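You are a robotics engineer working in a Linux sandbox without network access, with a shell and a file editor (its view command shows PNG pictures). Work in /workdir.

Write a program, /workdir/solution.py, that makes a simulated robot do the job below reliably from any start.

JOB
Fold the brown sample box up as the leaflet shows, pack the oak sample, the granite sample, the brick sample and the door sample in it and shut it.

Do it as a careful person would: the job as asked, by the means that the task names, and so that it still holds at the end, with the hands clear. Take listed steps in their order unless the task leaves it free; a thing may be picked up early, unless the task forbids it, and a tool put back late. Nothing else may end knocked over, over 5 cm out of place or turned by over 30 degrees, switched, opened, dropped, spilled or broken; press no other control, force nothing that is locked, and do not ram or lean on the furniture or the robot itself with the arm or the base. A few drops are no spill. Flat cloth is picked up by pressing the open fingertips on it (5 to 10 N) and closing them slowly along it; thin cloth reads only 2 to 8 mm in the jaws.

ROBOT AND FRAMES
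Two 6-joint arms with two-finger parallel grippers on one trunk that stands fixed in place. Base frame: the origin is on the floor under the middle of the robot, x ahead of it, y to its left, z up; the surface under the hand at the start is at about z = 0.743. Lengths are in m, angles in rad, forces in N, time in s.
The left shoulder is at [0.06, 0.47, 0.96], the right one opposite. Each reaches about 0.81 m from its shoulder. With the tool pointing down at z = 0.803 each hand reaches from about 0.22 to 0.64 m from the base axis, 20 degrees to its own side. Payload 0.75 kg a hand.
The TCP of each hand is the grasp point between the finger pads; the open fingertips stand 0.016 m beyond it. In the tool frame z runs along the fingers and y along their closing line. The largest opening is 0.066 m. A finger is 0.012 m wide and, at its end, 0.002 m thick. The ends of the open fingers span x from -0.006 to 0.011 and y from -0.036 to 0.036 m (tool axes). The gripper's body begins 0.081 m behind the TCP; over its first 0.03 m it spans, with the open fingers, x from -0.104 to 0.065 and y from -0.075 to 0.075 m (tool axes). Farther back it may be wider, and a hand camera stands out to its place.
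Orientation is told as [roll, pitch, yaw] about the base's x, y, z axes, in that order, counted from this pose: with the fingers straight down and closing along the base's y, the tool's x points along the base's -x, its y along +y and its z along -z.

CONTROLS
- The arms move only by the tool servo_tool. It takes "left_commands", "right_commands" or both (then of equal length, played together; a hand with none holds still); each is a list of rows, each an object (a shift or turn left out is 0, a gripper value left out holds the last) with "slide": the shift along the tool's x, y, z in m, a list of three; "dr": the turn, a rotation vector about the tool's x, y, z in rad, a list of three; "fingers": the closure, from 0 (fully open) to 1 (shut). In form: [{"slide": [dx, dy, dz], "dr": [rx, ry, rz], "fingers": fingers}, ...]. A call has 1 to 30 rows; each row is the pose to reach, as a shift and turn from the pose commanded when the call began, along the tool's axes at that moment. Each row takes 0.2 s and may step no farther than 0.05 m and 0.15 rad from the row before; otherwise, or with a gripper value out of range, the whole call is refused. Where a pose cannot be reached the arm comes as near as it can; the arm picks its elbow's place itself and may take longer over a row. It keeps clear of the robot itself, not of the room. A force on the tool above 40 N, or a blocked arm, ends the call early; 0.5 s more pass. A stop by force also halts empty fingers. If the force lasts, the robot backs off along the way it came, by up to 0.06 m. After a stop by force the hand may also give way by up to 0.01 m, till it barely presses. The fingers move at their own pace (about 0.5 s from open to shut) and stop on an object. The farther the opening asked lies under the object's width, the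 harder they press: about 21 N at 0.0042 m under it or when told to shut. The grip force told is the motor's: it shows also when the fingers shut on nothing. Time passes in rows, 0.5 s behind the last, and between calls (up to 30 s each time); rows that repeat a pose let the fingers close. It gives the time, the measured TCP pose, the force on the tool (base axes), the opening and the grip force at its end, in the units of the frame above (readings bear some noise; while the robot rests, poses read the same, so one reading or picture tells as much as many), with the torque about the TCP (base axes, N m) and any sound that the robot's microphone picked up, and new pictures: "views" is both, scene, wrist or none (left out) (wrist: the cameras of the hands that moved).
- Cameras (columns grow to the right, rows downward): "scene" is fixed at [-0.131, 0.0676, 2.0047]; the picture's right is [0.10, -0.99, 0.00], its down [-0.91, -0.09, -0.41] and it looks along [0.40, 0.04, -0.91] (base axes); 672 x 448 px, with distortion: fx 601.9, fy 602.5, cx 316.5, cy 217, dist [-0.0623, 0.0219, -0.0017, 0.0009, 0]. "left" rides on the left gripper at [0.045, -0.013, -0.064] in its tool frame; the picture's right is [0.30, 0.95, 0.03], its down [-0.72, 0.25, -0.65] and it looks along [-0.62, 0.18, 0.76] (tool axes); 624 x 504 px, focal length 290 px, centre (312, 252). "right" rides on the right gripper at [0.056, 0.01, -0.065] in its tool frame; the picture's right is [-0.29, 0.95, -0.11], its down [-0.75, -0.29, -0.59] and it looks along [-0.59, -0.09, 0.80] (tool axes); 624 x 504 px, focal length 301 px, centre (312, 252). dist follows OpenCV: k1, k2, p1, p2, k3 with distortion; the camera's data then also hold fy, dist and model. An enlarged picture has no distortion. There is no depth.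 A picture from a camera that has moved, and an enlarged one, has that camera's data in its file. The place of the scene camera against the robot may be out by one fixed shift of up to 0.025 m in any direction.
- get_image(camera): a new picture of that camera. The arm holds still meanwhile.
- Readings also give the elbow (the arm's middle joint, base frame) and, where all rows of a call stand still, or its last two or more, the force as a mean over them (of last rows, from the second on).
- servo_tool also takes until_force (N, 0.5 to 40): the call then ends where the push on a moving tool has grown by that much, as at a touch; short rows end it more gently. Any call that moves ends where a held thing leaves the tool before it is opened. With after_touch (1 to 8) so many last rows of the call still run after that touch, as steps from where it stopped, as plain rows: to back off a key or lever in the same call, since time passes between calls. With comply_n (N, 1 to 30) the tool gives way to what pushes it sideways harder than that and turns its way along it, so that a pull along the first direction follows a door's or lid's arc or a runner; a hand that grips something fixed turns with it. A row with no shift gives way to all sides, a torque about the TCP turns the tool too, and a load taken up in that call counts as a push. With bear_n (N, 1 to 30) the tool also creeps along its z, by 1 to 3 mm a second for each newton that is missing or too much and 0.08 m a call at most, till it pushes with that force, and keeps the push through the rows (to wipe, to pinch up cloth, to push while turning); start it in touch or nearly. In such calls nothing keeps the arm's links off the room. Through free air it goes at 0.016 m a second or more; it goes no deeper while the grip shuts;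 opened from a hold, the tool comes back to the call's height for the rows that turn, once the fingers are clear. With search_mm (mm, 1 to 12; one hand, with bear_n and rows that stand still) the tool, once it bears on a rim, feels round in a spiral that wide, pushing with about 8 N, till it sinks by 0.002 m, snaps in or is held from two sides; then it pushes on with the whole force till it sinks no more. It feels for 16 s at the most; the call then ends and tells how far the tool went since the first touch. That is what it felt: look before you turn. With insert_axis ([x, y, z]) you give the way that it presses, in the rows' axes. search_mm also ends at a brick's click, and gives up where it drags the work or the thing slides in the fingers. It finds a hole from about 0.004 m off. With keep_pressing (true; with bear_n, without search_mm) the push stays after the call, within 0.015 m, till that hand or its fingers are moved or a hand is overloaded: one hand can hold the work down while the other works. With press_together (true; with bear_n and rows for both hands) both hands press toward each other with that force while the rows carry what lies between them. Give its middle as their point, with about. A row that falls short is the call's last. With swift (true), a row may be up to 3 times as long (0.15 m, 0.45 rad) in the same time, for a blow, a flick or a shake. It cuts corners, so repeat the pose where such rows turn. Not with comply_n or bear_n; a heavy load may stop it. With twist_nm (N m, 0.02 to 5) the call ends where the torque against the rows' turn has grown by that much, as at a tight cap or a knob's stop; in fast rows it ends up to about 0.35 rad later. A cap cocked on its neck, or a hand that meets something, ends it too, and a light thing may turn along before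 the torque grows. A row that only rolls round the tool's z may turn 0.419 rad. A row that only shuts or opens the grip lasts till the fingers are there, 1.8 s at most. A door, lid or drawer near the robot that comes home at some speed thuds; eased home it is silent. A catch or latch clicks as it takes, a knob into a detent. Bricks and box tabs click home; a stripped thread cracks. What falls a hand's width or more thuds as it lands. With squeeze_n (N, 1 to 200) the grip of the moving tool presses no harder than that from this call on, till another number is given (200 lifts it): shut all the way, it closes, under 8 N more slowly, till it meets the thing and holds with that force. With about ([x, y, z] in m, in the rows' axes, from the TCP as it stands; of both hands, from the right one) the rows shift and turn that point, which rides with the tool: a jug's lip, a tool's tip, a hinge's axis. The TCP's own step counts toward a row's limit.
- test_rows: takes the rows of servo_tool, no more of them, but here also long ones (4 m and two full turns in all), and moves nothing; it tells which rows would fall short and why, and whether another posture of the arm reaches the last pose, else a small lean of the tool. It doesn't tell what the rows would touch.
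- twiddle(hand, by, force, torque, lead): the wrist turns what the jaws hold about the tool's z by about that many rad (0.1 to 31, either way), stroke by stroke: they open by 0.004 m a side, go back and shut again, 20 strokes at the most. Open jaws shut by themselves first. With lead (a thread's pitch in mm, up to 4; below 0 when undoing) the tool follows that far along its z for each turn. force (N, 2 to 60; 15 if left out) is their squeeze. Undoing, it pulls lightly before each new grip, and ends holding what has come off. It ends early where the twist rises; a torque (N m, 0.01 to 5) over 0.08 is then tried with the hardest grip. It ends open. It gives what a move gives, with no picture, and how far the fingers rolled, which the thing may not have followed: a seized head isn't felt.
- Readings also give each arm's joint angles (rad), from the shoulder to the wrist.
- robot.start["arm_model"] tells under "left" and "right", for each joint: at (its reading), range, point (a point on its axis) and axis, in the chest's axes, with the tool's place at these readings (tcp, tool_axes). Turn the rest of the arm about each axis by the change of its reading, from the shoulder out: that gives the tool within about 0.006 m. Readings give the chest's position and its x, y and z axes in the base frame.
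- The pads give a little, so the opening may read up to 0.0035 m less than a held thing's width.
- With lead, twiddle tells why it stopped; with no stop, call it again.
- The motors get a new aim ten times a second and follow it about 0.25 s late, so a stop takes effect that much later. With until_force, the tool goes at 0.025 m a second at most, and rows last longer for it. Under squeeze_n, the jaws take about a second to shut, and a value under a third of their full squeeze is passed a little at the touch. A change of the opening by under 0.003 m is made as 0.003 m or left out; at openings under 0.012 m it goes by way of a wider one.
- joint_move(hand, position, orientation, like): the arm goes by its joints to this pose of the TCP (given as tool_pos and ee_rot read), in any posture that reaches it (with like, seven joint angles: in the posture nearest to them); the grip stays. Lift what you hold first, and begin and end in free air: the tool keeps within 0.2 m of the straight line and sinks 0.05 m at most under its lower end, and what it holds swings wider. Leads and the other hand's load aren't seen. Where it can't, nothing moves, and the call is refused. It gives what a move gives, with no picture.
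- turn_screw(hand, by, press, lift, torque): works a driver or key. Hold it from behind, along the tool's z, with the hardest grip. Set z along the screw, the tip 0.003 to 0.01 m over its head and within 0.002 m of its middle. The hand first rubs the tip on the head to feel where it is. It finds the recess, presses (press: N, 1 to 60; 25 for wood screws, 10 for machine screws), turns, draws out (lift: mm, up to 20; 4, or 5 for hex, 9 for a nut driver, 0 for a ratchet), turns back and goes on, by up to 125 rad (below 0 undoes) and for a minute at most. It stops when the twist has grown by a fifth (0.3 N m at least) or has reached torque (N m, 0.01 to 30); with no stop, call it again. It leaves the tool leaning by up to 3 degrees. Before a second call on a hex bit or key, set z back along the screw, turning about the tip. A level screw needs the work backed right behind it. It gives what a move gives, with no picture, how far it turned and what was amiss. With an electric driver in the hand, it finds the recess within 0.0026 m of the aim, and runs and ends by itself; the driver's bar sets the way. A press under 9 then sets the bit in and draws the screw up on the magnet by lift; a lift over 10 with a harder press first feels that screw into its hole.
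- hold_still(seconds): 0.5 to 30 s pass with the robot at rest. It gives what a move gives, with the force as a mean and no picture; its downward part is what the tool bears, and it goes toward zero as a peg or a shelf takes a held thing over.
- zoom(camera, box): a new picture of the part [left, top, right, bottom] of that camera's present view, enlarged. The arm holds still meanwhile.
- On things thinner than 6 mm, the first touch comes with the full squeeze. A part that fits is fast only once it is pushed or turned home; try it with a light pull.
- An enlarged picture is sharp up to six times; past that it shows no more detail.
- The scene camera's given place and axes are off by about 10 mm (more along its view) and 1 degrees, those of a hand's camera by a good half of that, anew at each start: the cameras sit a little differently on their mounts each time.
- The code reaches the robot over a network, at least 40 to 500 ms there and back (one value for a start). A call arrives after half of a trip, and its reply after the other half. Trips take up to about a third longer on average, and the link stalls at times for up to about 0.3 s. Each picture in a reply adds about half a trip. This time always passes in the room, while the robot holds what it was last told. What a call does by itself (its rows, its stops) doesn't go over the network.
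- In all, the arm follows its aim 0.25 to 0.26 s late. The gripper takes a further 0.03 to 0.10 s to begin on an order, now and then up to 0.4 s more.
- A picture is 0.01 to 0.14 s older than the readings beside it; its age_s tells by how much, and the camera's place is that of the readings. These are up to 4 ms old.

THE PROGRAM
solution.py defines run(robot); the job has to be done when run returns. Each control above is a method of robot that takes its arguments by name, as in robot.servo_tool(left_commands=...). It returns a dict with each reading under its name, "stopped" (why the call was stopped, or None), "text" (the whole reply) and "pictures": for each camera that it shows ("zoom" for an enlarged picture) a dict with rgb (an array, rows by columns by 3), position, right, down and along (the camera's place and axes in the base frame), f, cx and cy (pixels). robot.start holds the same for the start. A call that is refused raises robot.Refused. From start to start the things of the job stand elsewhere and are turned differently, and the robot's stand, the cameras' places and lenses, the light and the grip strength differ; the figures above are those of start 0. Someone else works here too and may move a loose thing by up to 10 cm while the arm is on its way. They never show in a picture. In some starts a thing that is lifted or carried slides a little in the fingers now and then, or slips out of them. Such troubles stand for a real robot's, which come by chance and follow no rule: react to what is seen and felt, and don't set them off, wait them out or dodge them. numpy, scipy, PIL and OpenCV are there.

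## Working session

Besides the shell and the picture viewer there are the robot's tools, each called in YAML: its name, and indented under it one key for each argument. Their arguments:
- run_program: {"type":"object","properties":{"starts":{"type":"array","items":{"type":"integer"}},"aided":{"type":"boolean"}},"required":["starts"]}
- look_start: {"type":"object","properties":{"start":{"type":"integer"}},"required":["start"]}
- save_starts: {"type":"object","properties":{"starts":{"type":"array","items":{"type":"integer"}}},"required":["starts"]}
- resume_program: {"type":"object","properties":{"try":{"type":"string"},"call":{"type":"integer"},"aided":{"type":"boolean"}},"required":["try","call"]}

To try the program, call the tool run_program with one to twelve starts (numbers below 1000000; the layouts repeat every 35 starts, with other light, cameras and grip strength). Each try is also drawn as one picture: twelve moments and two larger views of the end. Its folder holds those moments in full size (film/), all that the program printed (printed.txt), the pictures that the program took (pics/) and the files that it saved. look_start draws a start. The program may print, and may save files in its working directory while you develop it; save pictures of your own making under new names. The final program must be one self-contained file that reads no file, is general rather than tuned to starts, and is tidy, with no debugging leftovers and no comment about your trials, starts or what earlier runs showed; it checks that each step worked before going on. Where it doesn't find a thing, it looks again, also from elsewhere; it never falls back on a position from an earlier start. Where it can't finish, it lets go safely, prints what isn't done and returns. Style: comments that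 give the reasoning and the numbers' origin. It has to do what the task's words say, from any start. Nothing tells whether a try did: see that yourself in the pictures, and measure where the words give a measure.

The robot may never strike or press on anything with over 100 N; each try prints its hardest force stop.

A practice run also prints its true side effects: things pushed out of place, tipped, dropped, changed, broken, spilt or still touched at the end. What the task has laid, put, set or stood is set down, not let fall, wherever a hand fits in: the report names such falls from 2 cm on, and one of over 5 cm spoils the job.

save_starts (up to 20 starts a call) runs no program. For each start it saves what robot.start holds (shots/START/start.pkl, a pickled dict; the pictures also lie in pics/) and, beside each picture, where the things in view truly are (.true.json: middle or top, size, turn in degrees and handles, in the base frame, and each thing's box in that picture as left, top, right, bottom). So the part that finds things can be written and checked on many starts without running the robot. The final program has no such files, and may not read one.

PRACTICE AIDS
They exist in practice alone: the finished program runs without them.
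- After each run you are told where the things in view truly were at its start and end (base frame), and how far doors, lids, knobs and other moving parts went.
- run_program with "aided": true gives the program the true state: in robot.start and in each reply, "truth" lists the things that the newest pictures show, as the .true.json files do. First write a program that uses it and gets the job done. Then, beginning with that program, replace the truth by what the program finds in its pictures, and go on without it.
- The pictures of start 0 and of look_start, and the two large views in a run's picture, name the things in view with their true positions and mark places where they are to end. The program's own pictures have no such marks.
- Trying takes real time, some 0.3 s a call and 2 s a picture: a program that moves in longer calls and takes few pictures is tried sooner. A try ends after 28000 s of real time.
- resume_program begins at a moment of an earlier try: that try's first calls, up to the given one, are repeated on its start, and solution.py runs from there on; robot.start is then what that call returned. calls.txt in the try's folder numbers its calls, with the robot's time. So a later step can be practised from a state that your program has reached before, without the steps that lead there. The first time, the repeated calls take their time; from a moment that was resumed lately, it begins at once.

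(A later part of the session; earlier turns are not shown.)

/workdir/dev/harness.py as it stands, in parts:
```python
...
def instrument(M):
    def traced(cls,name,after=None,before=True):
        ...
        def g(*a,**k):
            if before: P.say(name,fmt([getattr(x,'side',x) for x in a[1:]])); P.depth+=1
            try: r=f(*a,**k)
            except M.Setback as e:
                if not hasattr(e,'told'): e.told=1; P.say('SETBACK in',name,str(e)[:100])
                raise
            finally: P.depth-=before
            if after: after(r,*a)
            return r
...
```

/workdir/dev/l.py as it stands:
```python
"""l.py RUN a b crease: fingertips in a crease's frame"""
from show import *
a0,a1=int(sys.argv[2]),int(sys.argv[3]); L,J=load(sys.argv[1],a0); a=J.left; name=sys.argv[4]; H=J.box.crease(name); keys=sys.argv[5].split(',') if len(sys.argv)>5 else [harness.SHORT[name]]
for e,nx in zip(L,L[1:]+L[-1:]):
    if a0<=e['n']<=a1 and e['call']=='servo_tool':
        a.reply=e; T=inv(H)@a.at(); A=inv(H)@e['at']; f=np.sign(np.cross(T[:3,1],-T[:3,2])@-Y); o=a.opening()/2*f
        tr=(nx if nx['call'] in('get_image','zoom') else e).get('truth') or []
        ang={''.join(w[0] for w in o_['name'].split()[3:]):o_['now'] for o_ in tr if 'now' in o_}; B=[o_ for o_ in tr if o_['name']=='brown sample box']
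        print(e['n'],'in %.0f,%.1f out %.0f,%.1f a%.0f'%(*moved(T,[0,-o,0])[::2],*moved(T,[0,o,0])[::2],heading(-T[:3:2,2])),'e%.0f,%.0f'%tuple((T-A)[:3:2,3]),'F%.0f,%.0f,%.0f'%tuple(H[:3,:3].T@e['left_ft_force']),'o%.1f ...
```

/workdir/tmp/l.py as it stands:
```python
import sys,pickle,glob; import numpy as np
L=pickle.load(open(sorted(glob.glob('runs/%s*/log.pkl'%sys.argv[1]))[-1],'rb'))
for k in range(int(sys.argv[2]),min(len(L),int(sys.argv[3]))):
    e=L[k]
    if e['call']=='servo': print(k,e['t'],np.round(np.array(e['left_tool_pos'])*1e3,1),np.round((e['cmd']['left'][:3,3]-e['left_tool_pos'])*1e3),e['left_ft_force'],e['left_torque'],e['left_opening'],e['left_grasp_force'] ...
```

run_program:
  starts: [0,1,5,7,10,12,14,15]
  aided: true

```text
start 0: the program ran to its end; ended at 1332 s after 562 calls; force stops 2, the hardest at 40 N; side effects: none; picture: runs/074_start0/film.png
truly, at the start (base frame, m): brown sample box middle [0.335, 0.189, 0.745], turned 25.0 degrees; oak sample middle [0.542, -0.071, 0.755], turned 105.0 degrees; brown sample box inside top [0.335, 0.191, 0.746], turned 25.0 degrees; granite sample middle [0.396, -0.039, 0.754], turned -169.0 degrees; brick sample middle [0.283, -0.191, 0.753], turned 15.0 degrees; door sample middle [0.421, -0.134, 0.753], turned 32.0 degrees; brown sample box inner wall middle [0.407, 0.035, 0.745], turned to -0.0 degrees (shut 90.0, open 0.0); brown sample box left front ear middle [0.268, 0.039, 0.745], turned to -0.0 degrees (shut 90.0, open 0.0); brown sample box front wall middle [0.382, 0.09, 0.745], turned to -0.0 degrees (shut 90.0, open 0.0); brown sample box wall top middle [0.395, 0.062, 0.745], turned to -0.0 degrees (shut 90.0, open 0.0); brown sample box left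 side middle [0.223, 0.137, 0.745], turned to 0.0 degrees (shut 90.0, open 0.0); brown sample box back wall middle [0.289, 0.288, 0.745], turned to -0.0 degrees (shut 90.0, open 0.0); brown sample box right side middle [0.448, 0.242, 0.745], turned to 0.0 degrees (shut 90.0, open 0.0); brown sample box left back ear middle [0.177, 0.234, 0.745], turned to 0.0 degrees (shut 90.0, open 0.0); brown sample box right front ear middle [0.493, 0.144, 0.745], turned to -0.0 degrees (shut 90.0, open 0.0); brown sample box right back ear middle [0.402, 0.339, 0.745], turned to 0.0 degrees (shut 90.0, open 0.0)
truly, at the end (base frame, m): brown sample box middle [0.334, 0.445, 0.745], turned 8.0 degrees; oak sample middle [0.542, -0.071, 0.755], turned 105.0 degrees; brown sample box inside top [0.334, 0.446, 0.746], turned 8.0 degrees; granite sample middle [0.396, -0.039, 0.754], turned -169.0 degrees; brick sample middle [0.283, -0.191, 0.753], turned 15.0 degrees; door sample middle [0.421, -0.134, 0.753], turned 32.0 degrees; brown sample box inner wall middle [0.35, 0.335, 0.808], turned to 32.9 degrees (shut 90.0, open 0.0); brown sample box wall top middle [0.352, 0.321, 0.782], turned to 50.6 degrees (shut 90.0, open 0.0); brown sample box left front ear middle [0.275, 0.354, 0.776], turned to 83.3 degrees (shut 90.0, open 0.0); brown sample box front wall middle [0.349, 0.342, 0.762], turned to 37.9 degrees (shut 90.0, open 0.0); brown sample box right front ear middle [0.416, 0.374, 0.776], turned to 83.2 degrees (shut 90.0, open 0.0); brown sample box left side middle [0.235, 0.431, 0.772], turned to 82.0 degrees (shut 90.0, open 0.0); brown sample box right side middle [0.434, 0.458, 0.772], turned to 82.6 degrees (shut 90.0, open 0.0); brown sample box left back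 ear middle [0.22, 0.538, 0.772], turned to -1.1 degrees (shut 90.0, open 0.0); brown sample box back wall middle [0.32, 0.553, 0.745], turned to 0.0 degrees (shut 90.0, open 0.0); brown sample box right back ear middle [0.419, 0.565, 0.772], turned to -1.0 degrees (shut 90.0, open 0.0)
truly, parts that move: brown sample box inner wall turns from 90 (shut) to 0 (open) degrees: -0 at the start, -0 to 90.2 on the way, 32.9 at the end; brown sample box left front ear turns from 90 (shut) to 0 (open) degrees: -0 at the start, -5 to 140.8 on the way, 83.3 at the end; brown sample box front wall turns from 90 (shut) to 0 (open) degrees: -0 at the start, -0.4 to 91 on the way, 37.9 at the end; brown sample box wall top turns from 90 (shut) to 0 (open) degrees: -0 at the start, -0 to 97.9 on the way, 50.6 at the end; brown sample box left side turns from 90 (shut) to 0 (open) degrees: 0 at the start, 0 to 138 on the way, 82 at the end; brown sample box back wall turns from 90 (shut) to 0 (open) degrees: -0 at the start, -3.2 to 1.2 on the way, 0 at the end; brown sample box right side turns from 90 (shut) to 0 (open) degrees: 0 at the start, 0 to 139.1 on the way, 82.6 at the end; brown sample box left back ear turns from 90 (shut) to 0 (open) degrees: 0 at the start, -5.1 to 0.2 on the way, -1.1 at the end

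start 1: the program ran to its end; ended at 1689 s after 747 calls; force stops 0; side effects: none; picture: runs/074_start1/film.png
truly, at the start (base frame, m): brown sample box middle [0.473, 0.166, 0.732], turned -17.0 degrees; oak sample middle [0.427, -0.122, 0.741], turned 47.0 degrees; brown sample box inside top [0.473, 0.167, 0.734], turned -17.0 degrees; granite sample middle [0.522, -0.228, 0.741], turned -84.0 degrees; brick sample middle [0.351, -0.209, 0.74], turned -66.0 degrees; door sample middle [0.569, -0.08, 0.739], turned 177.0 degrees; brown sample box left front ear middle [0.323, 0.098, 0.732], turned to -0.0 degrees (shut 90.0, open 0.0); brown sample box front wall middle [0.441, 0.061, 0.732], turned to -0.0 degrees (shut 90.0, open 0.0); brown sample box wall top middle [0.433, 0.031, 0.732], turned to -0.0 degrees (shut 90.0, open 0.0); brown sample box inner wall middle [0.424, 0.002, 0.732], turned to -0.0 degrees (shut 90.0, open 0.0); brown sample box left side middle [0.354, 0.201, 0.732], turned to 0.0 degrees (shut 90.0, open 0.0); brown sample box right front ear middle [0.561, 0.027, 0.732], turned to -0.0 degrees (shut 90.0, open 0.0); brown sample box left back ear middle [0.385, 0.304, 0.732], turned to 0.0 degrees (shut 90.0, open 0.0); brown sample box back wall middle [0.504, 0.27, 0.732], turned to -0.0 degrees (shut 90.0, open 0.0); brown sample box right side middle [0.592, 0.13, 0.732], turned to 0.0 degrees (shut 90.0, open 0.0); brown sample box right back ear middle [0.623, 0.233, 0.732], turned to 0.0 degrees (shut 90.0, open 0.0)
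truly, at the end (base frame, m): brown sample box middle [0.543, 0.416, 0.732], turned -5.0 degrees; oak sample middle [0.427, -0.122, 0.741], turned 47.0 degrees; brown sample box inside top [0.543, 0.418, 0.734], turned -5.0 degrees; granite sample middle [0.522, -0.228, 0.741], turned -84.0 degrees; brick sample middle [0.351, -0.209, 0.74], turned -66.0 degrees; door sample middle [0.569, -0.08, 0.739], turned 177.0 degrees; brown sample box inner wall middle [0.531, 0.279, 0.775], turned to 58.6 degrees (shut 90.0, open 0.0); brown sample box wall top middle [0.531, 0.278, 0.746], turned to 26.8 degrees (shut 90.0, open 0.0); brown sample box left front ear middle [0.463, 0.341, 0.764], turned to 83.9 degrees (shut 90.0, open 0.0); brown sample box front wall middle [0.534, 0.308, 0.738], turned to 12.2 degrees (shut 90.0, open 0.0); brown sample box right front ear middle [0.607, 0.328, 0.763], turned to 82.6 degrees (shut 90.0, open 0.0); brown sample box left side middle [0.442, 0.424, 0.759], turned to 79.9 degrees (shut 90.0, open 0.0); leaflet middle [0.751, 0.176, 0.863], turned -102.0 degrees; brown sample box right side middle [0.642, 0.408, 0.76], turned to 82.2 degrees (shut 90.0, open 0.0); brown sample box left back ear middle [0.45, 0.532, 0.759], turned to -1.1 degrees (shut 90.0, open 0.0); brown sample box back wall middle [0.552, 0.525, 0.732], turned to -0.0 degrees (shut 90.0, open 0.0)
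truly, parts that move: brown sample box left front ear turns from 90 (shut) to 0 (open) degrees: -0 at the start, -1.2 to 142.1 on the way, 83.9 at the end; brown sample box front wall turns from 90 (shut) to 0 (open) degrees: -0 at the start, -0.5 to 91.5 on the way, 12.2 at the end; brown sample box wall top turns from 90 (shut) to 0 (open) degrees: -0 at the start, -0 to 61.7 on the way, 26.8 at the end; brown sample box inner wall turns from 90 (shut) to 0 (open) degrees: -0 at the start, -0 to 121.7 on the way, 58.6 at the end; brown sample box left side turns from 90 (shut) to 0 (open) degrees: 0 at the start, 0 to 135.1 on the way, 79.9 at the end; brown sample box right front ear turns from 90 (shut) to 0 (open) degrees: -0 at the start, -6.7 to 140.1 on the way, 82.6 at the end; brown sample box left back ear turns from 90 (shut) to 0 (open) degrees: 0 at the start, -1.3 to 0.9 on the way, -1.1 at the end; brown sample box back wall turns from 90 (shut) to 0 (open) degrees: -0 at the start, -2 to 2.1 on the way, -0 at the end

start 5: the program ran to its end; ended at 579 s after 247 calls; force stops 5, the hardest at 57 N; side effects: none; picture: runs/074_start5/film.png
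truly, at the start (base frame, m): brown sample box middle [0.272, 0.373, 0.741], turned 15.0 degrees; oak sample middle [0.224, 0.11, 0.751], turned -34.0 degrees; brown sample box inside top [0.271, 0.374, 0.743], turned 15.0 degrees; granite sample middle [0.481, 0.004, 0.749], turned -130.0 degrees; brick sample middle [0.347, 0.022, 0.75], turned 6.0 degrees; door sample middle [0.418, 0.178, 0.749], turned -130.0 degrees; brown sample box right side middle [0.392, 0.405, 0.741], turned to 0.0 degrees (shut 90.0, open 0.0); brown sample box back wall middle [0.244, 0.478, 0.741], turned to -0.0 degrees (shut 90.0, open 0.0); brown sample box inner wall middle [0.316, 0.208, 0.741], turned to -0.0 degrees (shut 90.0, open 0.0); brown sample box right back ear middle [0.364, 0.509, 0.741], turned to 0.0 degrees (shut 90.0, open 0.0); brown sample box front wall middle [0.3, 0.267, 0.741], turned to -0.0 degrees (shut 90.0, open 0.0); brown sample box right front ear middle [0.42, 0.301, 0.741], turned to -0.0 degrees (shut 90.0, open 0.0); brown sample box wall top middle [0.308, 0.237, 0.741], turned to -0.0 degrees (shut 90.0, open 0.0); leaflet middle [0.599, 0.392, 0.872], turned -74.0 degrees; brown sample box lid middle [0.217, 0.578, 0.741], turned to 0.0 degrees (shut 90.0, open 0.0); brown sample box right lid wing middle [0.325, 0.611, 0.741], turned to 0.0 degrees (shut 90.0, open 0.0)
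truly, at the end (base frame, m): brown sample box middle [0.373, 0.426, 0.741], turned 16.0 degrees; oak sample middle [0.224, 0.11, 0.751], turned -34.0 degrees; granite sample middle [0.481, 0.004, 0.749], turned -130.0 degrees; brick sample middle [0.347, 0.022, 0.75], turned 6.0 degrees; door sample middle [0.418, 0.178, 0.749], turned -130.0 degrees; brown sample box left side middle [0.254, 0.391, 0.741], turned to 0.0 degrees (shut 90.0, open 0.0); brown sample box left front ear middle [0.283, 0.288, 0.741], turned to 0.1 degrees (shut 90.0, open 0.0); brown sample box left back ear middle [0.224, 0.495, 0.741], turned to 0.0 degrees (shut 90.0, open 0.0); brown sample box front wall middle [0.403, 0.32, 0.741], turned to 0.0 degrees (shut 90.0, open 0.0); brown sample box back wall middle [0.343, 0.531, 0.741], turned to -0.0 degrees (shut 90.0, open 0.0); brown sample box wall top middle [0.412, 0.291, 0.741], turned to 0.0 degrees (shut 90.0, open 0.0); brown sample box inner wall middle [0.42, 0.262, 0.741], turned to -0.0 degrees (shut 90.0, open 0.0); brown sample box left lid wing middle [0.205, 0.603, 0.741], turned to 0.1 degrees (shut 90.0, open 0.0); brown sample box right side middle [0.469, 0.453, 0.769], turned to 83.2 degrees (shut 90.0, open 0.0); brown sample box right front ear middle [0.499, 0.35, 0.768], turned to -1.1 degrees (shut 90.0, open 0.0); brown sample box right back ear middle [0.44, 0.556, 0.768], turned to -1.1 degrees (shut 90.0, open 0.0)
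truly, parts that move: brown sample box right side turns from 90 (shut) to 0 (open) degrees: 0 at the start, 0 to 140.2 on the way, 83.2 at the end; brown sample box back wall turns from 90 (shut) to 0 (open) degrees: -0 at the start, -0 to -0 on the way, -0 at the end; brown sample box inner wall turns from 90 (shut) to 0 (open) degrees: -0 at the start, -0 to -0 on the way, -0 at the end; brown sample box right back ear turns from 90 (shut) to 0 (open) degrees: 0 at the start, -8.7 to 0 on the way, -1.1 at the end; brown sample box front wall turns from 90 (shut) to 0 (open) degrees: -0 at the start, -0 to 0.2 on the way, 0 at the end; brown sample box right front ear turns from 90 (shut) to 0 (open) degrees: -0 at the start, -8.5 to -0 on the way, -1.1 at the end; brown sample box wall top turns from 90 (shut) to 0 (open) degrees: -0 at the start, -0 to -0 on the way, 0 at the end; brown sample box lid turns from 90 (shut) to 0 (open) degrees: 0 at the start, -0.1 to 0 on the way, -0 at the end

start 7: the program ran to its end; ended at 2248 s after 940 calls; force stops 3, the hardest at 53 N; side effects: none; picture: runs/074_start7/film.png
truly, at the start (base frame, m): brown sample box middle [0.439, 0.31, 0.739], turned 7.0 degrees; oak sample middle [0.417, -0.06, 0.748], turned -166.0 degrees; brown sample box inside top [0.438, 0.312, 0.74], turned 7.0 degrees; granite sample middle [0.258, -0.12, 0.748], turned -95.0 degrees; brick sample middle [0.321, -0.037, 0.747], turned 161.0 degrees; door sample middle [0.562, -0.124, 0.747], turned 103.0 degrees; brown sample box front wall middle [0.453, 0.202, 0.739], turned to -0.0 degrees (shut 90.0, open 0.0); brown sample box left side middle [0.315, 0.294, 0.739], turned to 0.0 degrees (shut 90.0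, open 0.0); brown sample box wall top middle [0.457, 0.171, 0.739], turned to -0.0 degrees (shut 90.0, open 0.0); brown sample box left front ear middle [0.33, 0.187, 0.739], turned to -0.0 degrees (shut 90.0, open 0.0); brown sample box inner wall middle [0.461, 0.141, 0.739], turned to -0.0 degrees (shut 90.0, open 0.0); brown sample box back wall middle [0.424, 0.418, 0.739], turned to -0.0 degrees (shut 90.0, open 0.0); brown sample box left back ear middle [0.302, 0.401, 0.739], turned to 0.0 degrees (shut 90.0, open 0.0); brown sample box right side middle [0.562, 0.326, 0.739], turned to 0.0 degrees (shut 90.0, open 0.0); brown sample box right front ear middle [0.576, 0.22, 0.739], turned to -0.0 degrees (shut 90.0, open 0.0); brown sample box right back ear middle [0.548, 0.433, 0.739], turned to 0.0 degrees (shut 90.0, open 0.0)
truly, at the end (base frame, m): brown sample box middle [0.43, 0.235, 0.739], turned -19.0 degrees; brown sample box left side middle [0.339, 0.267, 0.767], turned to 89.3 degrees (shut 90.0, open 0.0); brown sample box back wall middle [0.457, 0.313, 0.767], turned to 87.7 degrees (shut 90.0, open 0.0); brown sample box lid middle [0.432, 0.242, 0.794], turned to 92.3 degrees (shut 90.0, open 0.0); brown sample box wall top middle [0.404, 0.161, 0.795], turned to 81.3 degrees (shut 90.0, open 0.0); brown sample box lid flap middle [0.407, 0.169, 0.771], turned to 87.4 degrees (shut 90.0, open 0.0); brown sample box inner wall middle [0.405, 0.165, 0.768], turned to 97.8 degrees (shut 90.0, open 0.0); brown sample box front wall middle [0.403, 0.158, 0.767], turned to 89.5 degrees (shut 90.0, open 0.0); brown sample box right lid wing middle [0.514, 0.209, 0.773], turned to 100.9 degrees (shut 90.0, open 0.0); air scrubber switch middle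 [0.394, -0.347, 0.61], turned to -0.0 degrees (shut 0.0, open 50.0); brown sample box right side middle [0.521, 0.203, 0.767], turned to 89.3 degrees (shut 90.0, open 0.0)
truly, parts that move: brown sample box front wall turns from 90 (shut) to 0 (open) degrees: -0 at the start, -0.7 to 90.7 on the way, 89.5 at the end; brown sample box left side turns from 90 (shut) to 0 (open) degrees: 0 at the start, 0 to 138.8 on the way, 89.3 at the end; brown sample box wall top turns from 90 (shut) to 0 (open) degrees: -0 at the start, -0.1 to 97.5 on the way, 81.3 at the end; brown sample box left front ear turns from 90 (shut) to 0 (open) degrees: -0 at the start, -6.2 to 139.9 on the way, 89.6 at the end; brown sample box inner wall turns from 90 (shut) to 0 (open) degrees: -0 at the start, -0 to 109.2 on the way, 97.8 at the end; brown sample box back wall turns from 90 (shut) to 0 (open) degrees: -0 at the start, -2 to 90.5 on the way, 87.7 at the end; brown sample box left back ear turns from 90 (shut) to 0 (open) degrees: 0 at the start, -6.3 to 147.8 on the way, 89.6 at the end; brown sample box right side turns from 90 (shut) to 0 (open) degrees: 0 at the start, 0 to 139.7 on the way, 89.3 at the end

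start 10: the program ran to its end; ended at 931 s after 366 calls; force stops 2, the hardest at 52 N; side effects: none; picture: runs/074_start10/film.png
truly, at the start (base frame, m): brown sample box middle [0.423, 0.291, 0.741], turned 9.0 degrees; oak sample middle [0.287, 0.071, 0.75], turned -29.0 degrees; brown sample box inside top [0.423, 0.293, 0.742], turned 9.0 degrees; granite sample middle [0.424, -0.006, 0.75], turned -90.0 degrees; brick sample middle [0.646, 0.113, 0.749], turned 13.0 degrees; door sample middle [0.538, -0.031, 0.748], turned -27.0 degrees; brown sample box back wall middle [0.406, 0.399, 0.741], turned to -0.0 degrees (shut 90.0, open 0.0); brown sample box right side middle [0.546, 0.311, 0.741], turned to 0.0 degrees (shut 90.0, open 0.0); brown sample box right back ear middle [0.529, 0.417, 0.741], turned to 0.0 degrees (shut 90.0, open 0.0); brown sample box left side middle [0.301, 0.271, 0.741], turned to 0.0 degrees (shut 90.0, open 0.0); brown sample box front wall middle [0.441, 0.183, 0.741], turned to -0.0 degrees (shut 90.0, open 0.0); brown sample box left back ear middle [0.284, 0.377, 0.741], turned to 0.0 degrees (shut 90.0, open 0.0); brown sample box wall top middle [0.446, 0.152, 0.741], turned to -0.0 degrees (shut 90.0, open 0.0); brown sample box right front ear middle [0.563, 0.204, 0.741], turned to -0.0 degrees (shut 90.0, open 0.0); brown sample box lid middle [0.389, 0.501, 0.741], turned to 0.0 degrees (shut 90.0, open 0.0); brown sample box left front ear middle [0.318, 0.165, 0.741], turned to -0.0 degrees (shut 90.0, open 0.0)
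truly, at the end (base frame, m): brown sample box middle [0.416, 0.376, 0.741], turned 9.0 degrees; oak sample middle [0.287, 0.071, 0.75], turned -29.0 degrees; brown sample box inside top [0.415, 0.378, 0.743], turned 9.0 degrees; granite sample middle [0.424, -0.006, 0.75], turned -90.0 degrees; brick sample middle [0.646, 0.113, 0.749], turned 13.0 degrees; door sample middle [0.538, -0.031, 0.748], turned -27.0 degrees; brown sample box wall top middle [0.428, 0.299, 0.797], turned to 80.2 degrees (shut 90.0, open 0.0); brown sample box right side middle [0.512, 0.392, 0.769], turned to 88.8 degrees (shut 90.0, open 0.0); brown sample box right front ear middle [0.495, 0.31, 0.769], turned to 89.6 degrees (shut 90.0, open 0.0); brown sample box inner wall middle [0.427, 0.303, 0.77], turned to 98.9 degrees (shut 90.0, open 0.0); brown sample box front wall middle [0.429, 0.296, 0.769], turned to 89.6 degrees (shut 90.0, open 0.0); brown sample box right back ear middle [0.495, 0.498, 0.768], turned to -1.0 degrees (shut 90.0, open 0.0); brown sample box left side middle [0.32, 0.361, 0.769], turned to 88.8 degrees (shut 90.0, open 0.0); leaflet middle [0.68, 0.454, 0.872], turned -82.0 degrees; brown sample box back wall middle [0.399, 0.484, 0.741], turned to -0.0 degrees (shut 90.0, open 0.0); brown sample box left back ear middle [0.303, 0.467, 0.768], turned to -1.0 degrees (shut 90.0, open 0.0)
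truly, parts that move: brown sample box back wall turns from 90 (shut) to 0 (open) degrees: -0 at the start, -2 to 2.1 on the way, -0 at the end; brown sample box right side turns from 90 (shut) to 0 (open) degrees: 0 at the start, 0 to 139.4 on the way, 88.8 at the end; brown sample box right back ear turns from 90 (shut) to 0 (open) degrees: 0 at the start, -7 to 0 on the way, -1 at the end; brown sample box left side turns from 90 (shut) to 0 (open) degrees: 0 at the start, 0 to 139.1 on the way, 88.8 at the end; brown sample box front wall turns from 90 (shut) to 0 (open) degrees: -0 at the start, -0 to 90.7 on the way, 89.6 at the end; brown sample box left back ear turns from 90 (shut) to 0 (open) degrees: 0 at the start, -6.8 to 0.2 on the way, -1 at the end; brown sample box wall top turns from 90 (shut) to 0 (open) degrees: -0 at the start, -0 to 97.5 on the way, 80.2 at the end; brown sample box right front ear turns from 90 (shut) to 0 (open) degrees: -0 at the start, -6.8 to 140.3 on the way, 89.6 at the end

start 12: the program ran to its end; ended at 2176 s after 790 calls; force stops 2, the hardest at 48 N; side effects: none; picture: runs/074_start12/film.png
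truly, at the start (base frame, m): brown sample box middle [0.375, 0.388, 0.732], turned 13.0 degrees; oak sample middle [0.322, 0.025, 0.741], turned -145.0 degrees; brown sample box inside top [0.374, 0.389, 0.734], turned 13.0 degrees; granite sample middle [0.509, 0.095, 0.741], turned -120.0 degrees; brick sample middle [0.425, 0.074, 0.74], turned 78.0 degrees; door sample middle [0.504, 0.0, 0.739], turned 82.0 degrees; brown sample box back wall middle [0.349, 0.494, 0.732], turned to -0.0 degrees (shut 90.0, open 0.0); brown sample box right side middle [0.496, 0.416, 0.732], turned to 0.0 degrees (shut 90.0, open 0.0); brown sample box right back ear middle [0.47, 0.521, 0.732], turned to 0.0 degrees (shut 90.0, open 0.0); leaflet middle [0.613, 0.527, 0.863], turned -79.0 degrees; brown sample box left side middle [0.254, 0.359, 0.732], turned to 0.0 degrees (shut 90.0, open 0.0); brown sample box left back ear middle [0.229, 0.464, 0.732], turned to 0.0 degrees (shut 90.0, open 0.0); brown sample box front wall middle [0.4, 0.281, 0.732], turned to -0.0 degrees (shut 90.0, open 0.0); brown sample box lid middle [0.325, 0.595, 0.732], turned to 0.0 degrees (shut 90.0, open 0.0); brown sample box right front ear middle [0.52, 0.312, 0.732], turned to -0.0 degrees (shut 90.0, open 0.0); brown sample box right lid wing middle [0.435, 0.625, 0.732], turned to 0.0 degrees (shut 90.0, open 0.0)
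truly, at the end (base frame, m): brown sample box middle [0.44, 0.237, 0.732], turned 16.0 degrees; oak sample middle [0.322, 0.025, 0.741], turned -145.0 degrees; brown sample box inside top [0.44, 0.239, 0.734], turned 16.0 degrees; granite sample middle [0.509, 0.095, 0.741], turned -120.0 degrees; brick sample middle [0.425, 0.074, 0.74], turned 78.0 degrees; door sample middle [0.504, 0.0, 0.739], turned 82.0 degrees; brown sample box wall top middle [0.461, 0.161, 0.788], turned to 84.7 degrees (shut 90.0, open 0.0); brown sample box left side middle [0.347, 0.211, 0.76], turned to 89.0 degrees (shut 90.0, open 0.0); brown sample box front wall middle [0.462, 0.158, 0.76], turned to 89.5 degrees (shut 90.0, open 0.0); brown sample box inner wall middle [0.46, 0.165, 0.761], turned to 94.5 degrees (shut 90.0, open 0.0); brown sample box left back ear middle [0.354, 0.296, 0.76], turned to 86.9 degrees (shut 90.0, open 0.0); brown sample box right side middle [0.534, 0.263, 0.76], turned to 89.0 degrees (shut 90.0, open 0.0); brown sample box back wall middle [0.412, 0.337, 0.748], turned to 35.8 degrees (shut 90.0, open 0.0); brown sample box right back ear middle [0.484, 0.332, 0.76], turned to 87.2 degrees (shut 90.0, open 0.0); brown sample box left lid wing middle [0.306, 0.386, 0.827], turned to 98.0 degrees (shut 90.0, open 0.0); brown sample box lid middle [0.389, 0.419, 0.808], turned to -1.1 degrees (shut 90.0, open 0.0)
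truly, parts that move: brown sample box back wall turns from 90 (shut) to 0 (open) degrees: -0 at the start, -2.8 to 90.9 on the way, 35.8 at the end; brown sample box right side turns from 90 (shut) to 0 (open) degrees: 0 at the start, 0 to 138.2 on the way, 89 at the end; brown sample box right back ear turns from 90 (shut) to 0 (open) degrees: 0 at the start, -5.4 to 149 on the way, 87.2 at the end; brown sample box left side turns from 90 (shut) to 0 (open) degrees: 0 at the start, 0 to 139.4 on the way, 89 at the end; brown sample box left back ear turns from 90 (shut) to 0 (open) degrees: 0 at the start, -7 to 148.6 on the way, 86.9 at the end; brown sample box front wall turns from 90 (shut) to 0 (open) degrees: -0 at the start, -0.1 to 91.1 on the way, 89.5 at the end; brown sample box lid turns from 90 (shut) to 0 (open) degrees: 0 at the start, -1.1 to 0.4 on the way, -1.1 at the end; brown sample box right front ear turns from 90 (shut) to 0 (open) degrees: -0 at the start, -5.3 to 138.8 on the way, 89.6 at the end

start 14: the program ran to its end; ended at 2253 s after 924 calls; force stops 0; side effects: none; picture: runs/074_start14/film.png
truly, at the start (base frame, m): brown sample box middle [0.447, 0.251, 0.747], turned -31.0 degrees; oak sample middle [0.422, -0.026, 0.756], turned 108.0 degrees; brown sample box inside top [0.448, 0.253, 0.749], turned -31.0 degrees; granite sample middle [0.342, -0.046, 0.756], turned -63.0 degrees; brick sample middle [0.534, -0.006, 0.755], turned 133.0 degrees; door sample middle [0.494, -0.169, 0.755], turned -30.0 degrees; brown sample box front wall middle [0.391, 0.157, 0.747], turned to -0.0 degrees (shut 90.0, open 0.0); brown sample box wall top middle [0.375, 0.131, 0.747], turned to -0.0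 degrees (shut 90.0, open 0.0); brown sample box left front ear middle [0.285, 0.223, 0.747], turned to -0.0 degrees (shut 90.0, open 0.0); brown sample box inner wall middle [0.359, 0.105, 0.747], turned to -0.0 degrees (shut 90.0, open 0.0); brown sample box left side middle [0.341, 0.315, 0.747], turned to 0.0 degrees (shut 90.0, open 0.0); brown sample box right front ear middle [0.498, 0.095, 0.747], turned to -0.0 degrees (shut 90.0, open 0.0); brown sample box right side middle [0.554, 0.187, 0.747], turned to 0.0 degrees (shut 90.0, open 0.0); brown sample box back wall middle [0.503, 0.345, 0.747], turned to -0.0 degrees (shut 90.0, open 0.0); brown sample box left back ear middle [0.396, 0.407, 0.747], turned to 0.0 degrees (shut 90.0, open 0.0); brown sample box right back ear middle [0.609, 0.28, 0.747], turned to 0.0 degrees (shut 90.0, open 0.0)
truly, at the end (base frame, m): brown sample box middle [0.436, 0.214, 0.747], turned -9.0 degrees; brown sample box inside top [0.437, 0.216, 0.749], turned -9.0 degrees; brown sample box wall top middle [0.424, 0.137, 0.802], turned to 84.3 degrees (shut 90.0, open 0.0); brown sample box front wall middle [0.423, 0.134, 0.775], turned to 89.5 degrees (shut 90.0, open 0.0); brown sample box inner wall middle [0.424, 0.141, 0.776], turned to 95.0 degrees (shut 90.0, open 0.0); brown sample box lid flap middle [0.425, 0.145, 0.773], turned to 85.5 degrees (shut 90.0, open 0.0); brown sample box lid middle [0.438, 0.221, 0.799], turned to 94.2 degrees (shut 90.0, open 0.0); brown sample box left side middle [0.341, 0.23, 0.775], turned to 89.6 degrees (shut 90.0, open 0.0); brown sample box left lid wing middle [0.348, 0.234, 0.778], turned to 93.5 degrees (shut 90.0, open 0.0); brown sample box right lid wing middle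 [0.524, 0.204, 0.778], turned to 100.0 degrees (shut 90.0, open 0.0); brown sample box right side middle [0.532, 0.199, 0.775], turned to 89.6 degrees (shut 90.0, open 0.0); brown sample box back wall middle [0.45, 0.296, 0.775], turned to 87.9 degrees (shut 90.0, open 0.0); leaflet middle [0.818, 0.196, 0.878], turned -94.0 degrees
truly, parts that move: brown sample box front wall turns from 90 (shut) to 0 (open) degrees: -0 at the start, -2.3 to 91.1 on the way, 89.5 at the end; brown sample box wall top turns from 90 (shut) to 0 (open) degrees: -0 at the start, -0 to 97.1 on the way, 84.3 at the end; brown sample box left front ear turns from 90 (shut) to 0 (open) degrees: -0 at the start, -4.1 to 137.8 on the way, 89.6 at the end; brown sample box inner wall turns from 90 (shut) to 0 (open) degrees: -0 at the start, -0.1 to 108.9 on the way, 95 at the end; brown sample box left side turns from 90 (shut) to 0 (open) degrees: 0 at the start, 0 to 137.5 on the way, 89.6 at the end; brown sample box right front ear turns from 90 (shut) to 0 (open) degrees: -0 at the start, -5.2 to 139.3 on the way, 89.6 at the end; brown sample box right side turns from 90 (shut) to 0 (open) degrees: 0 at the start, 0 to 138.2 on the way, 89.6 at the end; brown sample box back wall turns from 90 (shut) to 0 (open) degrees: -0 at the start, -2.1 to 90.5 on the way, 87.9 at the end

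start 15: the program ran to its end; ended at 1472 s after 666 calls; force stops 0; side effects: none; picture: runs/074_start15/film.png
truly, at the start (base frame, m): brown sample box middle [0.459, 0.227, 0.736], turned 1.0 degrees; oak sample middle [0.474, -0.18, 0.747], turned -110.0 degrees; brown sample box inside top [0.459, 0.229, 0.738], turned 1.0 degrees; granite sample middle [0.56, -0.145, 0.744], turned 91.0 degrees; brick sample middle [0.231, -0.124, 0.745], turned 97.0 degrees; door sample middle [0.397, -0.081, 0.743], turned -98.0 degrees; brown sample box left front ear middle [0.338, 0.117, 0.736], turned to -0.0 degrees (shut 90.0, open 0.0); brown sample box left side middle [0.335, 0.224, 0.736], turned to 0.0 degrees (shut 90.0, open 0.0); brown sample box front wall middle [0.462, 0.118, 0.736], turned to -0.0 degrees (shut 90.0, open 0.0); brown sample box wall top middle [0.462, 0.087, 0.736], turned to -0.0 degrees (shut 90.0, open 0.0); brown sample box inner wall middle [0.463, 0.057, 0.736], turned to -0.0 degrees (shut 90.0, open 0.0); brown sample box left back ear middle [0.332, 0.332, 0.736], turned to 0.0 degrees (shut 90.0, open 0.0); brown sample box back wall middle [0.456, 0.337, 0.736], turned to -0.0 degrees (shut 90.0, open 0.0); brown sample box right front ear middle [0.586, 0.123, 0.736], turned to -0.0 degrees (shut 90.0, open 0.0); brown sample box right side middle [0.583, 0.23, 0.736], turned to 0.0 degrees (shut 90.0, open 0.0); brown sample box left lid wing middle [0.341, 0.441, 0.736], turned to 0.0 degrees (shut 90.0, open 0.0)
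truly, at the end (base frame, m): brown sample box middle [0.458, 0.49, 0.737], turned -7.0 degrees; oak sample middle [0.474, -0.18, 0.747], turned -110.0 degrees; brown sample box inside top [0.458, 0.492, 0.738], turned -7.0 degrees; granite sample middle [0.56, -0.145, 0.744], turned 91.0 degrees; brick sample middle [0.231, -0.124, 0.745], turned 97.0 degrees; door sample middle [0.397, -0.081, 0.743], turned -98.0 degrees; brown sample box inner wall middle [0.443, 0.364, 0.778], turned to 71.0 degrees (shut 90.0, open 0.0); brown sample box wall top middle [0.442, 0.353, 0.751], turned to 34.9 degrees (shut 90.0, open 0.0); brown sample box left front ear middle [0.376, 0.414, 0.767], turned to 75.9 degrees (shut 90.0, open 0.0); brown sample box front wall middle [0.445, 0.382, 0.743], turned to 12.9 degrees (shut 90.0, open 0.0); brown sample box right front ear middle [0.519, 0.4, 0.768], turned to 81.5 degrees (shut 90.0, open 0.0); brown sample box left side middle [0.358, 0.502, 0.764], turned to 82.5 degrees (shut 90.0, open 0.0); brown sample box right side middle [0.557, 0.479, 0.764], turned to 82.5 degrees (shut 90.0, open 0.0); brown sample box left back ear middle [0.37, 0.609, 0.764], turned to -0.9 degrees (shut 90.0, open 0.0); air scrubber switch middle [0.38, -0.372, 0.607], turned to -0.0 degrees (shut 0.0, open 50.0); brown sample box back wall middle [0.47, 0.599, 0.737], turned to -0.2 degrees (shut 90.0, open 0.0)
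truly, parts that move: brown sample box left front ear turns from 90 (shut) to 0 (open) degrees: -0 at the start, -6.6 to 140 on the way, 75.9 at the end; brown sample box left side turns from 90 (shut) to 0 (open) degrees: 0 at the start, 0 to 139 on the way, 82.5 at the end; brown sample box front wall turns from 90 (shut) to 0 (open) degrees: -0 at the start, -0 to 91.6 on the way, 12.9 at the end; brown sample box wall top turns from 90 (shut) to 0 (open) degrees: -0 at the start, -0 to 62.3 on the way, 34.9 at the end; brown sample box inner wall turns from 90 (shut) to 0 (open) degrees: -0 at the start, -0 to 120.8 on the way, 71 at the end; brown sample box left back ear turns from 90 (shut) to 0 (open) degrees: 0 at the start, -6.7 to 0.2 on the way, -0.9 at the end; brown sample box back wall turns from 90 (shut) to 0 (open) degrees: -0 at the start, -3.5 to 1 on the way, -0.2 at the end; brown sample box right front ear turns from 90 (shut) to 0 (open) degrees: -0 at the start, -6.6 to 138.4 on the way, 81.5 at the end
```

```bash
cd /workdir; for s in 0 1 5 7 10 12 14 15; do echo "== $s"; grep -E "SETBACK|FAILED|DONE|REFUSED|force on" runs/074_start$s/log.txt | sed -E 's/ +/ /g; s/ [0-9]+s / /; s/stopped in row [0-9]+ //; s/the force on the tool passed its limit at/force/; s/SETBACK in //' | grep -v STOP | cut -c1-90 | tr '\n' ';'; echo; done
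```

```text
== 0
125 bear (left hand): force 40 N (the readings are from ;139 bend the fingers have not got hold of the card;300 bear (left hand): force 40 N (the readings are from ;364 lock_front the inner wall's tabs have not clicked home;407 lock_front the inner wall's tabs have not clicked home;450 lock_front the inner wall's tabs have not clicked home;506 lock_front the inner wall's tabs have not clicked home;562 lock_front the inner wall's tabs have not clicked home;562 FAILED [('run', 93), ('attempt', 1747)] GiveUp(Setback("the inner wall's tabs have not;
== 1
436 lock_front the inner wall's tabs have not clicked home;482 lock_front the inner wall's tabs have not clicked home;573 lock_front the inner wall's tabs have not clicked home;656 lock_front the inner wall's tabs have not clicked home;747 lock_front the inner wall's tabs have not clicked home;747 FAILED [('run', 93), ('attempt', 1747)] GiveUp(Setback("the inner wall's tabs have not;
== 5
186 bear (left hand): force 50 N (the readings are from ;201 bear (left hand): force 57 N (the readings are from ;216 bear (left hand): force 56 N (the readings are from ;231 bear (left hand): force 54 N (the readings are from ;247 bear (left hand): force 53 N (the readings are from ;247 FAILED [('run', 93), ('attempt', 1747)] GiveUp(Setback('(left hand): force 53 N (the r;
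== 7
176 bear (left hand): force 40 N (the readings are from ;189 bend (left hand): force 40 N (the readings are from;355 bear (left hand): force 53 N (the readings are from ;877 close_lid a pose was out of reach;903 close_lid a pose was out of reach;930 close_lid a pose was out of reach;940 DONE 434 232 -18.7 (d4,-3,0 t0);
== 10
300 bear (left hand): force 52 N (the readings are from;346 bear (left hand): force 42 N (the readings are from ;353 roll_front there is no room for this step;357 roll_front there is no room for this step;362 roll_front there is no room for this step;366 roll_front there is no room for this step;366 FAILED [('run', 93), ('attempt', 1747)] GiveUp(Setback('there is no room for this step;
== 12
195 bend the fingers have not got hold of the card;216 bend the fingers have not got hold of the card;319 tip_forward (left hand): force 48 N (the readings are from ;342 bear (left hand): force 48 N (the readings are from;718 take a sample is no longer where it was;735 take a sample is no longer where it was;752 take a sample is no longer where it was;773 take a sample is no longer where it was;790 take a sample is no longer where it was;790 FAILED [('run', 93), ('attempt', 1747)] GiveUp(Setback('a sample is no longer where it;
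== 14
109 bend the fingers have not got hold of the card;881 shut the lid does not stay shut;909 close_lid a pose was out of reach;924 FAILED [('run', 93), ('attempt', 1747)] GiveUp(Setback('a pose was out of reach'));
== 15
406 lock_front the inner wall's tabs have not clicked home;452 lock_front the inner wall's tabs have not clicked home;524 lock_front the inner wall's tabs have not clicked home;581 lock_front the inner wall's tabs have not clicked home;666 lock_front the inner wall's tabs have not clicked home;666 FAILED [('run', 93), ('attempt', 1747)] GiveUp(Setback("the inner wall's tabs have not;
```

```bash
cd /workdir && for s in 0 1 15 14 7 12 10; do echo "== $s"; grep -nE "roll_front|click" -A2 runs/074_start$s/log.txt | grep -E "roll_front|choose|look|click" | head -7 | sed -E 's/^[0-9]+[-:]//; s/ +/ /g; s/ [0-9]+s / /' | cut -c1-130; done
```

```text
== 0
307 roll_front 
307 choose [365. 380. 8.] 0 -1 lee 15
364 SETBACK in lock_front the inner wall's tabs have not clicked home
368 look 364 375 7.9 (d4,-3,-0 t0) n263 0.96 F4
368 roll_front 
368 choose [364. 375. 8.] 0 -1 lee 15
407 SETBACK in lock_front the inner wall's tabs have not clicked home
== 1
351 roll_front 
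351 choose [500. 320. -16.] 0 -1 lee 15
436 SETBACK in lock_front the inner wall's tabs have not clicked home
440 look 499 319 -15.1 (d-1,-4,-1 t0) n337 0.95 F9
440 roll_front 
440 choose [499. 319. -15.] 0 -1 lee 15
482 SETBACK in lock_front the inner wall's tabs have not clicked home
== 15
320 roll_front 
320 choose [410. 280. -8.] 0 -1 lee 16
406 SETBACK in lock_front the inner wall's tabs have not clicked home
410 look 406 268 -7.8 (d5,-0,0 t0) n420 0.85 F5
410 roll_front 
410 choose [406. 268. -8.] 0 -1 lee 19
452 SETBACK in lock_front the inner wall's tabs have not clicked home
== 14
320 roll_front 
320 choose [460. 260. -25.] 0 -1 lee 21
362 ! heard: click, click
372 look 459 262 -25.8 (d-9,-1,0 t0) fw=90/90 wt=87/80 iw=100/99 rs=88/89 ls=89/89 rfe=85/90 lfe=84/90 n345 0.94 F29
== 7
362 roll_front 
362 choose [440. 300. -16.] 0 -1 lee 20
413 ! heard: click, click
423 look 441 298 -16.7 (d-2,0,0 t0) fw=90/90 wt=88/79 iw=100/100 rs=89/89 ls=88/89 rfe=85/90 lfe=85/90 n273 0.97 F31
== 12
350 roll_front 
350 choose [365. 380. 16.] 0 -1 lee 17
404 ! heard: click, click
414 look 361 378 17.3 (d-8,3,1 t0) fw=89/90 wt=88/82 iw=100/97 rs=87/89 ls=85/89 rfe=85/90 lfe=85/90 n259 0.97 F36
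== 10
308 roll_front 
308 choose [413. 374. 9.] -8 -1 lee 19
345 ! heard: click, click
353 roll_front 
353 choose [515. 120. 24.] 24 -1 lee -207
353 SETBACK in roll_front there is no room for this step
357 look 411 378 9.2 (d-5,2,0 t0) n459 0.96 F7
```

```bash
cd /workdir && f(){ ./py dev/l.py $1 $2 $3 "front wall" fw,wt,iw | sed -E 's/ t0$//; s/,-?[0-9]+,-?[0-9]+$//' ; }; f 074_start0 309 350; echo; f 074_start15 322 362
```

```text
309 in -82,73.2 out -81,72.0 a90 e0,-0 F-0,1,2 o66.0 g0 40 1 0 B-85
311 in -82,72.0 out -82,71.1 a90 e-0,-1 F0,-2,2 o46.1 g0 40 1 0 B-85
312 in -82,33.5 out -82,32.7 a90 e-0,0 F1,1,1 o46.1 g0 40 1 0 B-85
313 in -81,31.8 out -81,31.8 a90 e0,-1 F-1,-1,11 o2.9 g21 40 1 0 B-86
314 in -114,32.2 out -114,32.2 a90 e1,-1 F2,5,-2 o1.9 g21 40 1 0 B-121
315 in -116,78.6 out -114,78.1 a90 e0,0 F1,0,-3 o36.0 g0 40 1 0 B-121
316 in -119,180.4 out -56,201.8 a107 e-2,-6 F-1,-5,-0 o66.0 g0 40 1 0 B-121
317 in -116,186.3 out -54,206.5 a108 e0,-0 F-1,-4,-1 o66.0 g0 40 1 0 B-121
319 in -49,217.2 out 17,212.6 a86 e0,-0 F3,2,0 o66.0 g0 40 1 0 B-121
321 in 45,108.7 out 87,57.9 a40 e0,-0 F0,1,2 o66.0 g0 40 1 0 B-121
323 in 56,92.9 out 75,69.7 a39 e-1,-2 F-5,-1,1 o30.0 g0 40 1 0 B-121
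324 in 12,57.8 out 31,34.6 a39 e-0,-1 F6,3,-3 o30.0 g0 40 1 0 B-121
325 in 21,47.0 out 22,45.6 a39 e-0,-1 F4,2,-0 o1.9 g21 39 0 0 B-121
326 in -34,69.7 out -32,71.0 a128 e13,10 F-1,-1,11 o2.2 g21 85 27 15 B-115
327 in -45,61.5 out -44,63.6 a161 e1,2 F-0,-5,25 o2.2 g21 89 57 17 B-115
328 in -54,44.4 out -47,60.5 a157 e-0,-1 F1,-1,15 o17.5 g8 91 67 14 B-115
329 in -64,30.9 out -49,58.2 a152 e1,-1 F3,1,10 o31.0 g6 91 75 15 B-116
330 in -78,27.5 out -50,58.1 a138 e2,1 F2,1,7 o41.3 g4 91 77 12 B-117
331 in -99,29.8 out -49,58.3 a120 e2,1 F-1,-3,7 o57.8 g2 90 78 10 B-117
332 in -111,51.7 out -50,57.7 a96 e1,0 F-2,-3,8 o61.0 g0 90 80 10 B-117
333 in -105,77.8 out -50,56.8 a69 e2,-1 F-4,-4,12 o59.5 g0 89 86 10 B-117
334 in -89,75.4 out -51,55.6 a63 e1,-2 F-2,-2,8 o43.0 g0 88 91 9 B-117
335 in -73,67.1 out -53,57.0 a62 e-1,-1 F-4,-3,6 o21.8 g0 89 87 8 B-117
336 in -68,63.5 out -51,58.0 a72 e1,1 F3,4,2 o17.8 g0 86 86 9 B-117
337 in -69,59.6 out -51,58.0 a85 e1,1 F2,3,4 o18.0 g0 86 86 9 B-117
338 in -69,58.4 out -51,57.8 a88 e1,1 F3,5,3 o18.0 g0 86 86 9 B-117
339 in -73,52.8 out -55,55.9 a100 e-3,-3 F1,4,2 o18.0 g0 88 87 12 B-118
340 in -71,55.0 out -54,62.3 a114 e-1,-0 F-0,1,4 o17.8 g0 86 88 11 B-118
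341 in -72,52.6 out -39,67.7 a115 e-2,-2 F-1,-1,-1 o36.0 g0 86 90 11 B-117
342 in -71,55.7 out -15,77.1 a111 e-2,1 F-2,-1,0 o59.5 g0 85 88 10 B-115
343 in -70,54.7 out -5,61.5 a96 e-1,0 F-2,-2,4 o65.5 g0 84 88 12 B-114
344 in -70,53.8 out -6,39.1 a77 e-1,0 F-3,-2,4 o65.8 g1 84 89 12 B-114
345 in -70,53.6 out -7,33.5 a72 e-0,-0 F-4,-3,4 o66.0 g1 84 89 13 B-114
346 in -70,51.0 out -21,36.9 a74 e1,-2 F4,4,1 o50.9 g0 86 90 12 B-112
347 in -71,46.6 out -30,39.1 a80 e1,-1 F4,2,2 o41.5 g1 89 94 13 B-117
348 in -69,40.0 out -31,39.0 a89 e3,1 F3,3,6 o37.7 g2 90 98 20 B-117
349 in -69,29.2 out -36,28.9 a90 e-0,-3 F-2,-1,2 o33.1 g2 90 96 41 B-122
350 in -68,29.0 out -36,28.9 a90 e0,-0 F1,1,5 o31.7 g3 90 97 42 B-123

322 in -82,72.6 out -82,73.8 a90 e-0,0 F-0,2,1 o65.9 g0 50 1 0 B-80
324 in -82,72.5 out -82,73.4 a90 e-0,-0 F-0,1,2 o45.7 g0 50 1 0 B-80
325 in -82,32.7 out -81,33.5 a90 e-0,0 F0,1,1 o45.7 g0 50 1 0 B-80
326 in -82,32.7 out -82,32.7 a90 e-0,-0 F2,2,6 o2.0 g33 50 1 0 B-81
327 in -115,32.6 out -115,32.6 a90 e0,-0 F2,3,-1 o1.8 g33 49 1 0 B-112
328 in -116,76.5 out -116,77.1 a90 e-1,-1 F0,-1,-3 o35.8 g0 49 1 0 B-112
329 in -121,180.7 out -60,205.3 a113 e-0,-0 F-2,-6,-1 o65.9 g0 49 1 0 B-112
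330 in -121,180.7 out -60,205.3 a113 e-0,-0 F-1,-6,-0 o65.9 g0 49 1 0 B-112
332 in -26,215.3 out 39,206.1 a82 e-0,-0 F4,4,0 o65.9 g0 49 1 0 B-112
334 in 31,121.3 out 81,77.9 a49 e1,0 F1,1,1 o65.9 g0 49 1 0 B-112
336 in 45,107.4 out 67,87.7 a49 e0,-2 F-2,-1,0 o29.9 g0 49 1 0 B-112
337 in 6,63.6 out 28,44.0 a49 e-0,-2 F8,6,-2 o29.9 g0 49 1 0 B-112
338 in 6,64.7 out 28,45.1 a49 e-0,-1 F5,6,-3 o29.9 g0 49 1 0 B-112
339 in 16,56.0 out 17,54.8 a49 e-1,-0 F3,3,0 o1.8 g33 49 0 0 B-112
340 in -37,63.1 out -37,65.0 a159 e4,3 F-1,-9,24 o2.0 g34 90 38 32 B-103
341 in -39,62.3 out -38,64.2 a162 e3,2 F-1,-8,22 o2.0 g33 91 40 33 B-103
342 in -46,48.2 out -40,63.0 a158 e3,2 F4,-0,15 o16.0 g8 92 42 35 B-104
343 in -55,34.0 out -41,61.7 a152 e5,2 F3,0,16 o31.3 g9 92 44 39 B-104
344 in -71,27.4 out -41,60.2 a138 e5,2 F4,0,16 o44.5 g8 91 45 45 B-104
345 in -93,30.7 out -43,59.6 a120 e3,2 F2,0,11 o57.8 g5 91 47 44 B-106
346 in -106,53.1 out -45,59.7 a96 e2,2 F-0,-1,21 o61.4 g2 91 49 43 B-106
347 in -100,79.2 out -45,58.9 a70 e3,1 F-3,-6,27 o59.2 g0 91 49 52 B-106
348 in -84,73.9 out -46,55.0 a64 e2,-3 F-5,-5,25 o42.5 g0 91 48 74 B-109
349 in -67,63.8 out -48,54.1 a63 e-0,-4 F-5,-6,21 o21.4 g0 89 51 76 B-113
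350 in -65,58.5 out -48,52.9 a72 e-1,-4 F3,6,6 o18.2 g0 90 57 73 B-113
351 in -65,58.0 out -47,56.3 a85 e-0,-1 F1,3,6 o18.4 g0 88 53 62 B-112
352 in -65,57.2 out -46,56.5 a88 e0,-1 F3,3,6 o18.4 g0 87 53 61 B-112
353 in -67,53.7 out -48,56.9 a100 e-1,-2 F3,4,3 o18.7 g0 89 49 58 B-112
354 in -65,53.0 out -49,60.5 a114 e-0,-2 F0,-1,3 o18.4 g0 88 47 61 B-112
355 in -67,53.4 out -34,68.9 a115 e-2,-1 F-0,0,-0 o36.4 g0 84 46 62 B-113
356 in -66,56.4 out -10,78.0 a111 e-1,2 F-2,-2,-1 o59.8 g0 81 45 61 B-111
357 in -67,53.8 out -1,60.6 a96 e-2,-1 F-3,-3,5 o65.9 g0 82 41 67 B-111
358 in -67,53.2 out -2,38.2 a77 e-2,-1 F-4,-1,4 o66.1 g0 82 42 67 B-111
359 in -66,53.4 out -3,32.9 a72 e-1,-1 F-4,-4,3 o66.1 g0 82 42 67 B-110
360 in -66,49.3 out -18,35.5 a74 e-0,-3 F4,5,-0 o50.6 g0 86 45 66 B-107
361 in -65,44.3 out -26,37.3 a80 e2,-3 F3,4,0 o40.1 g2 86 47 72 B-110
362 in -64,38.1 out -28,36.8 a88 e2,-1 F3,3,4 o36.0 g3 88 49 80 B-111
```

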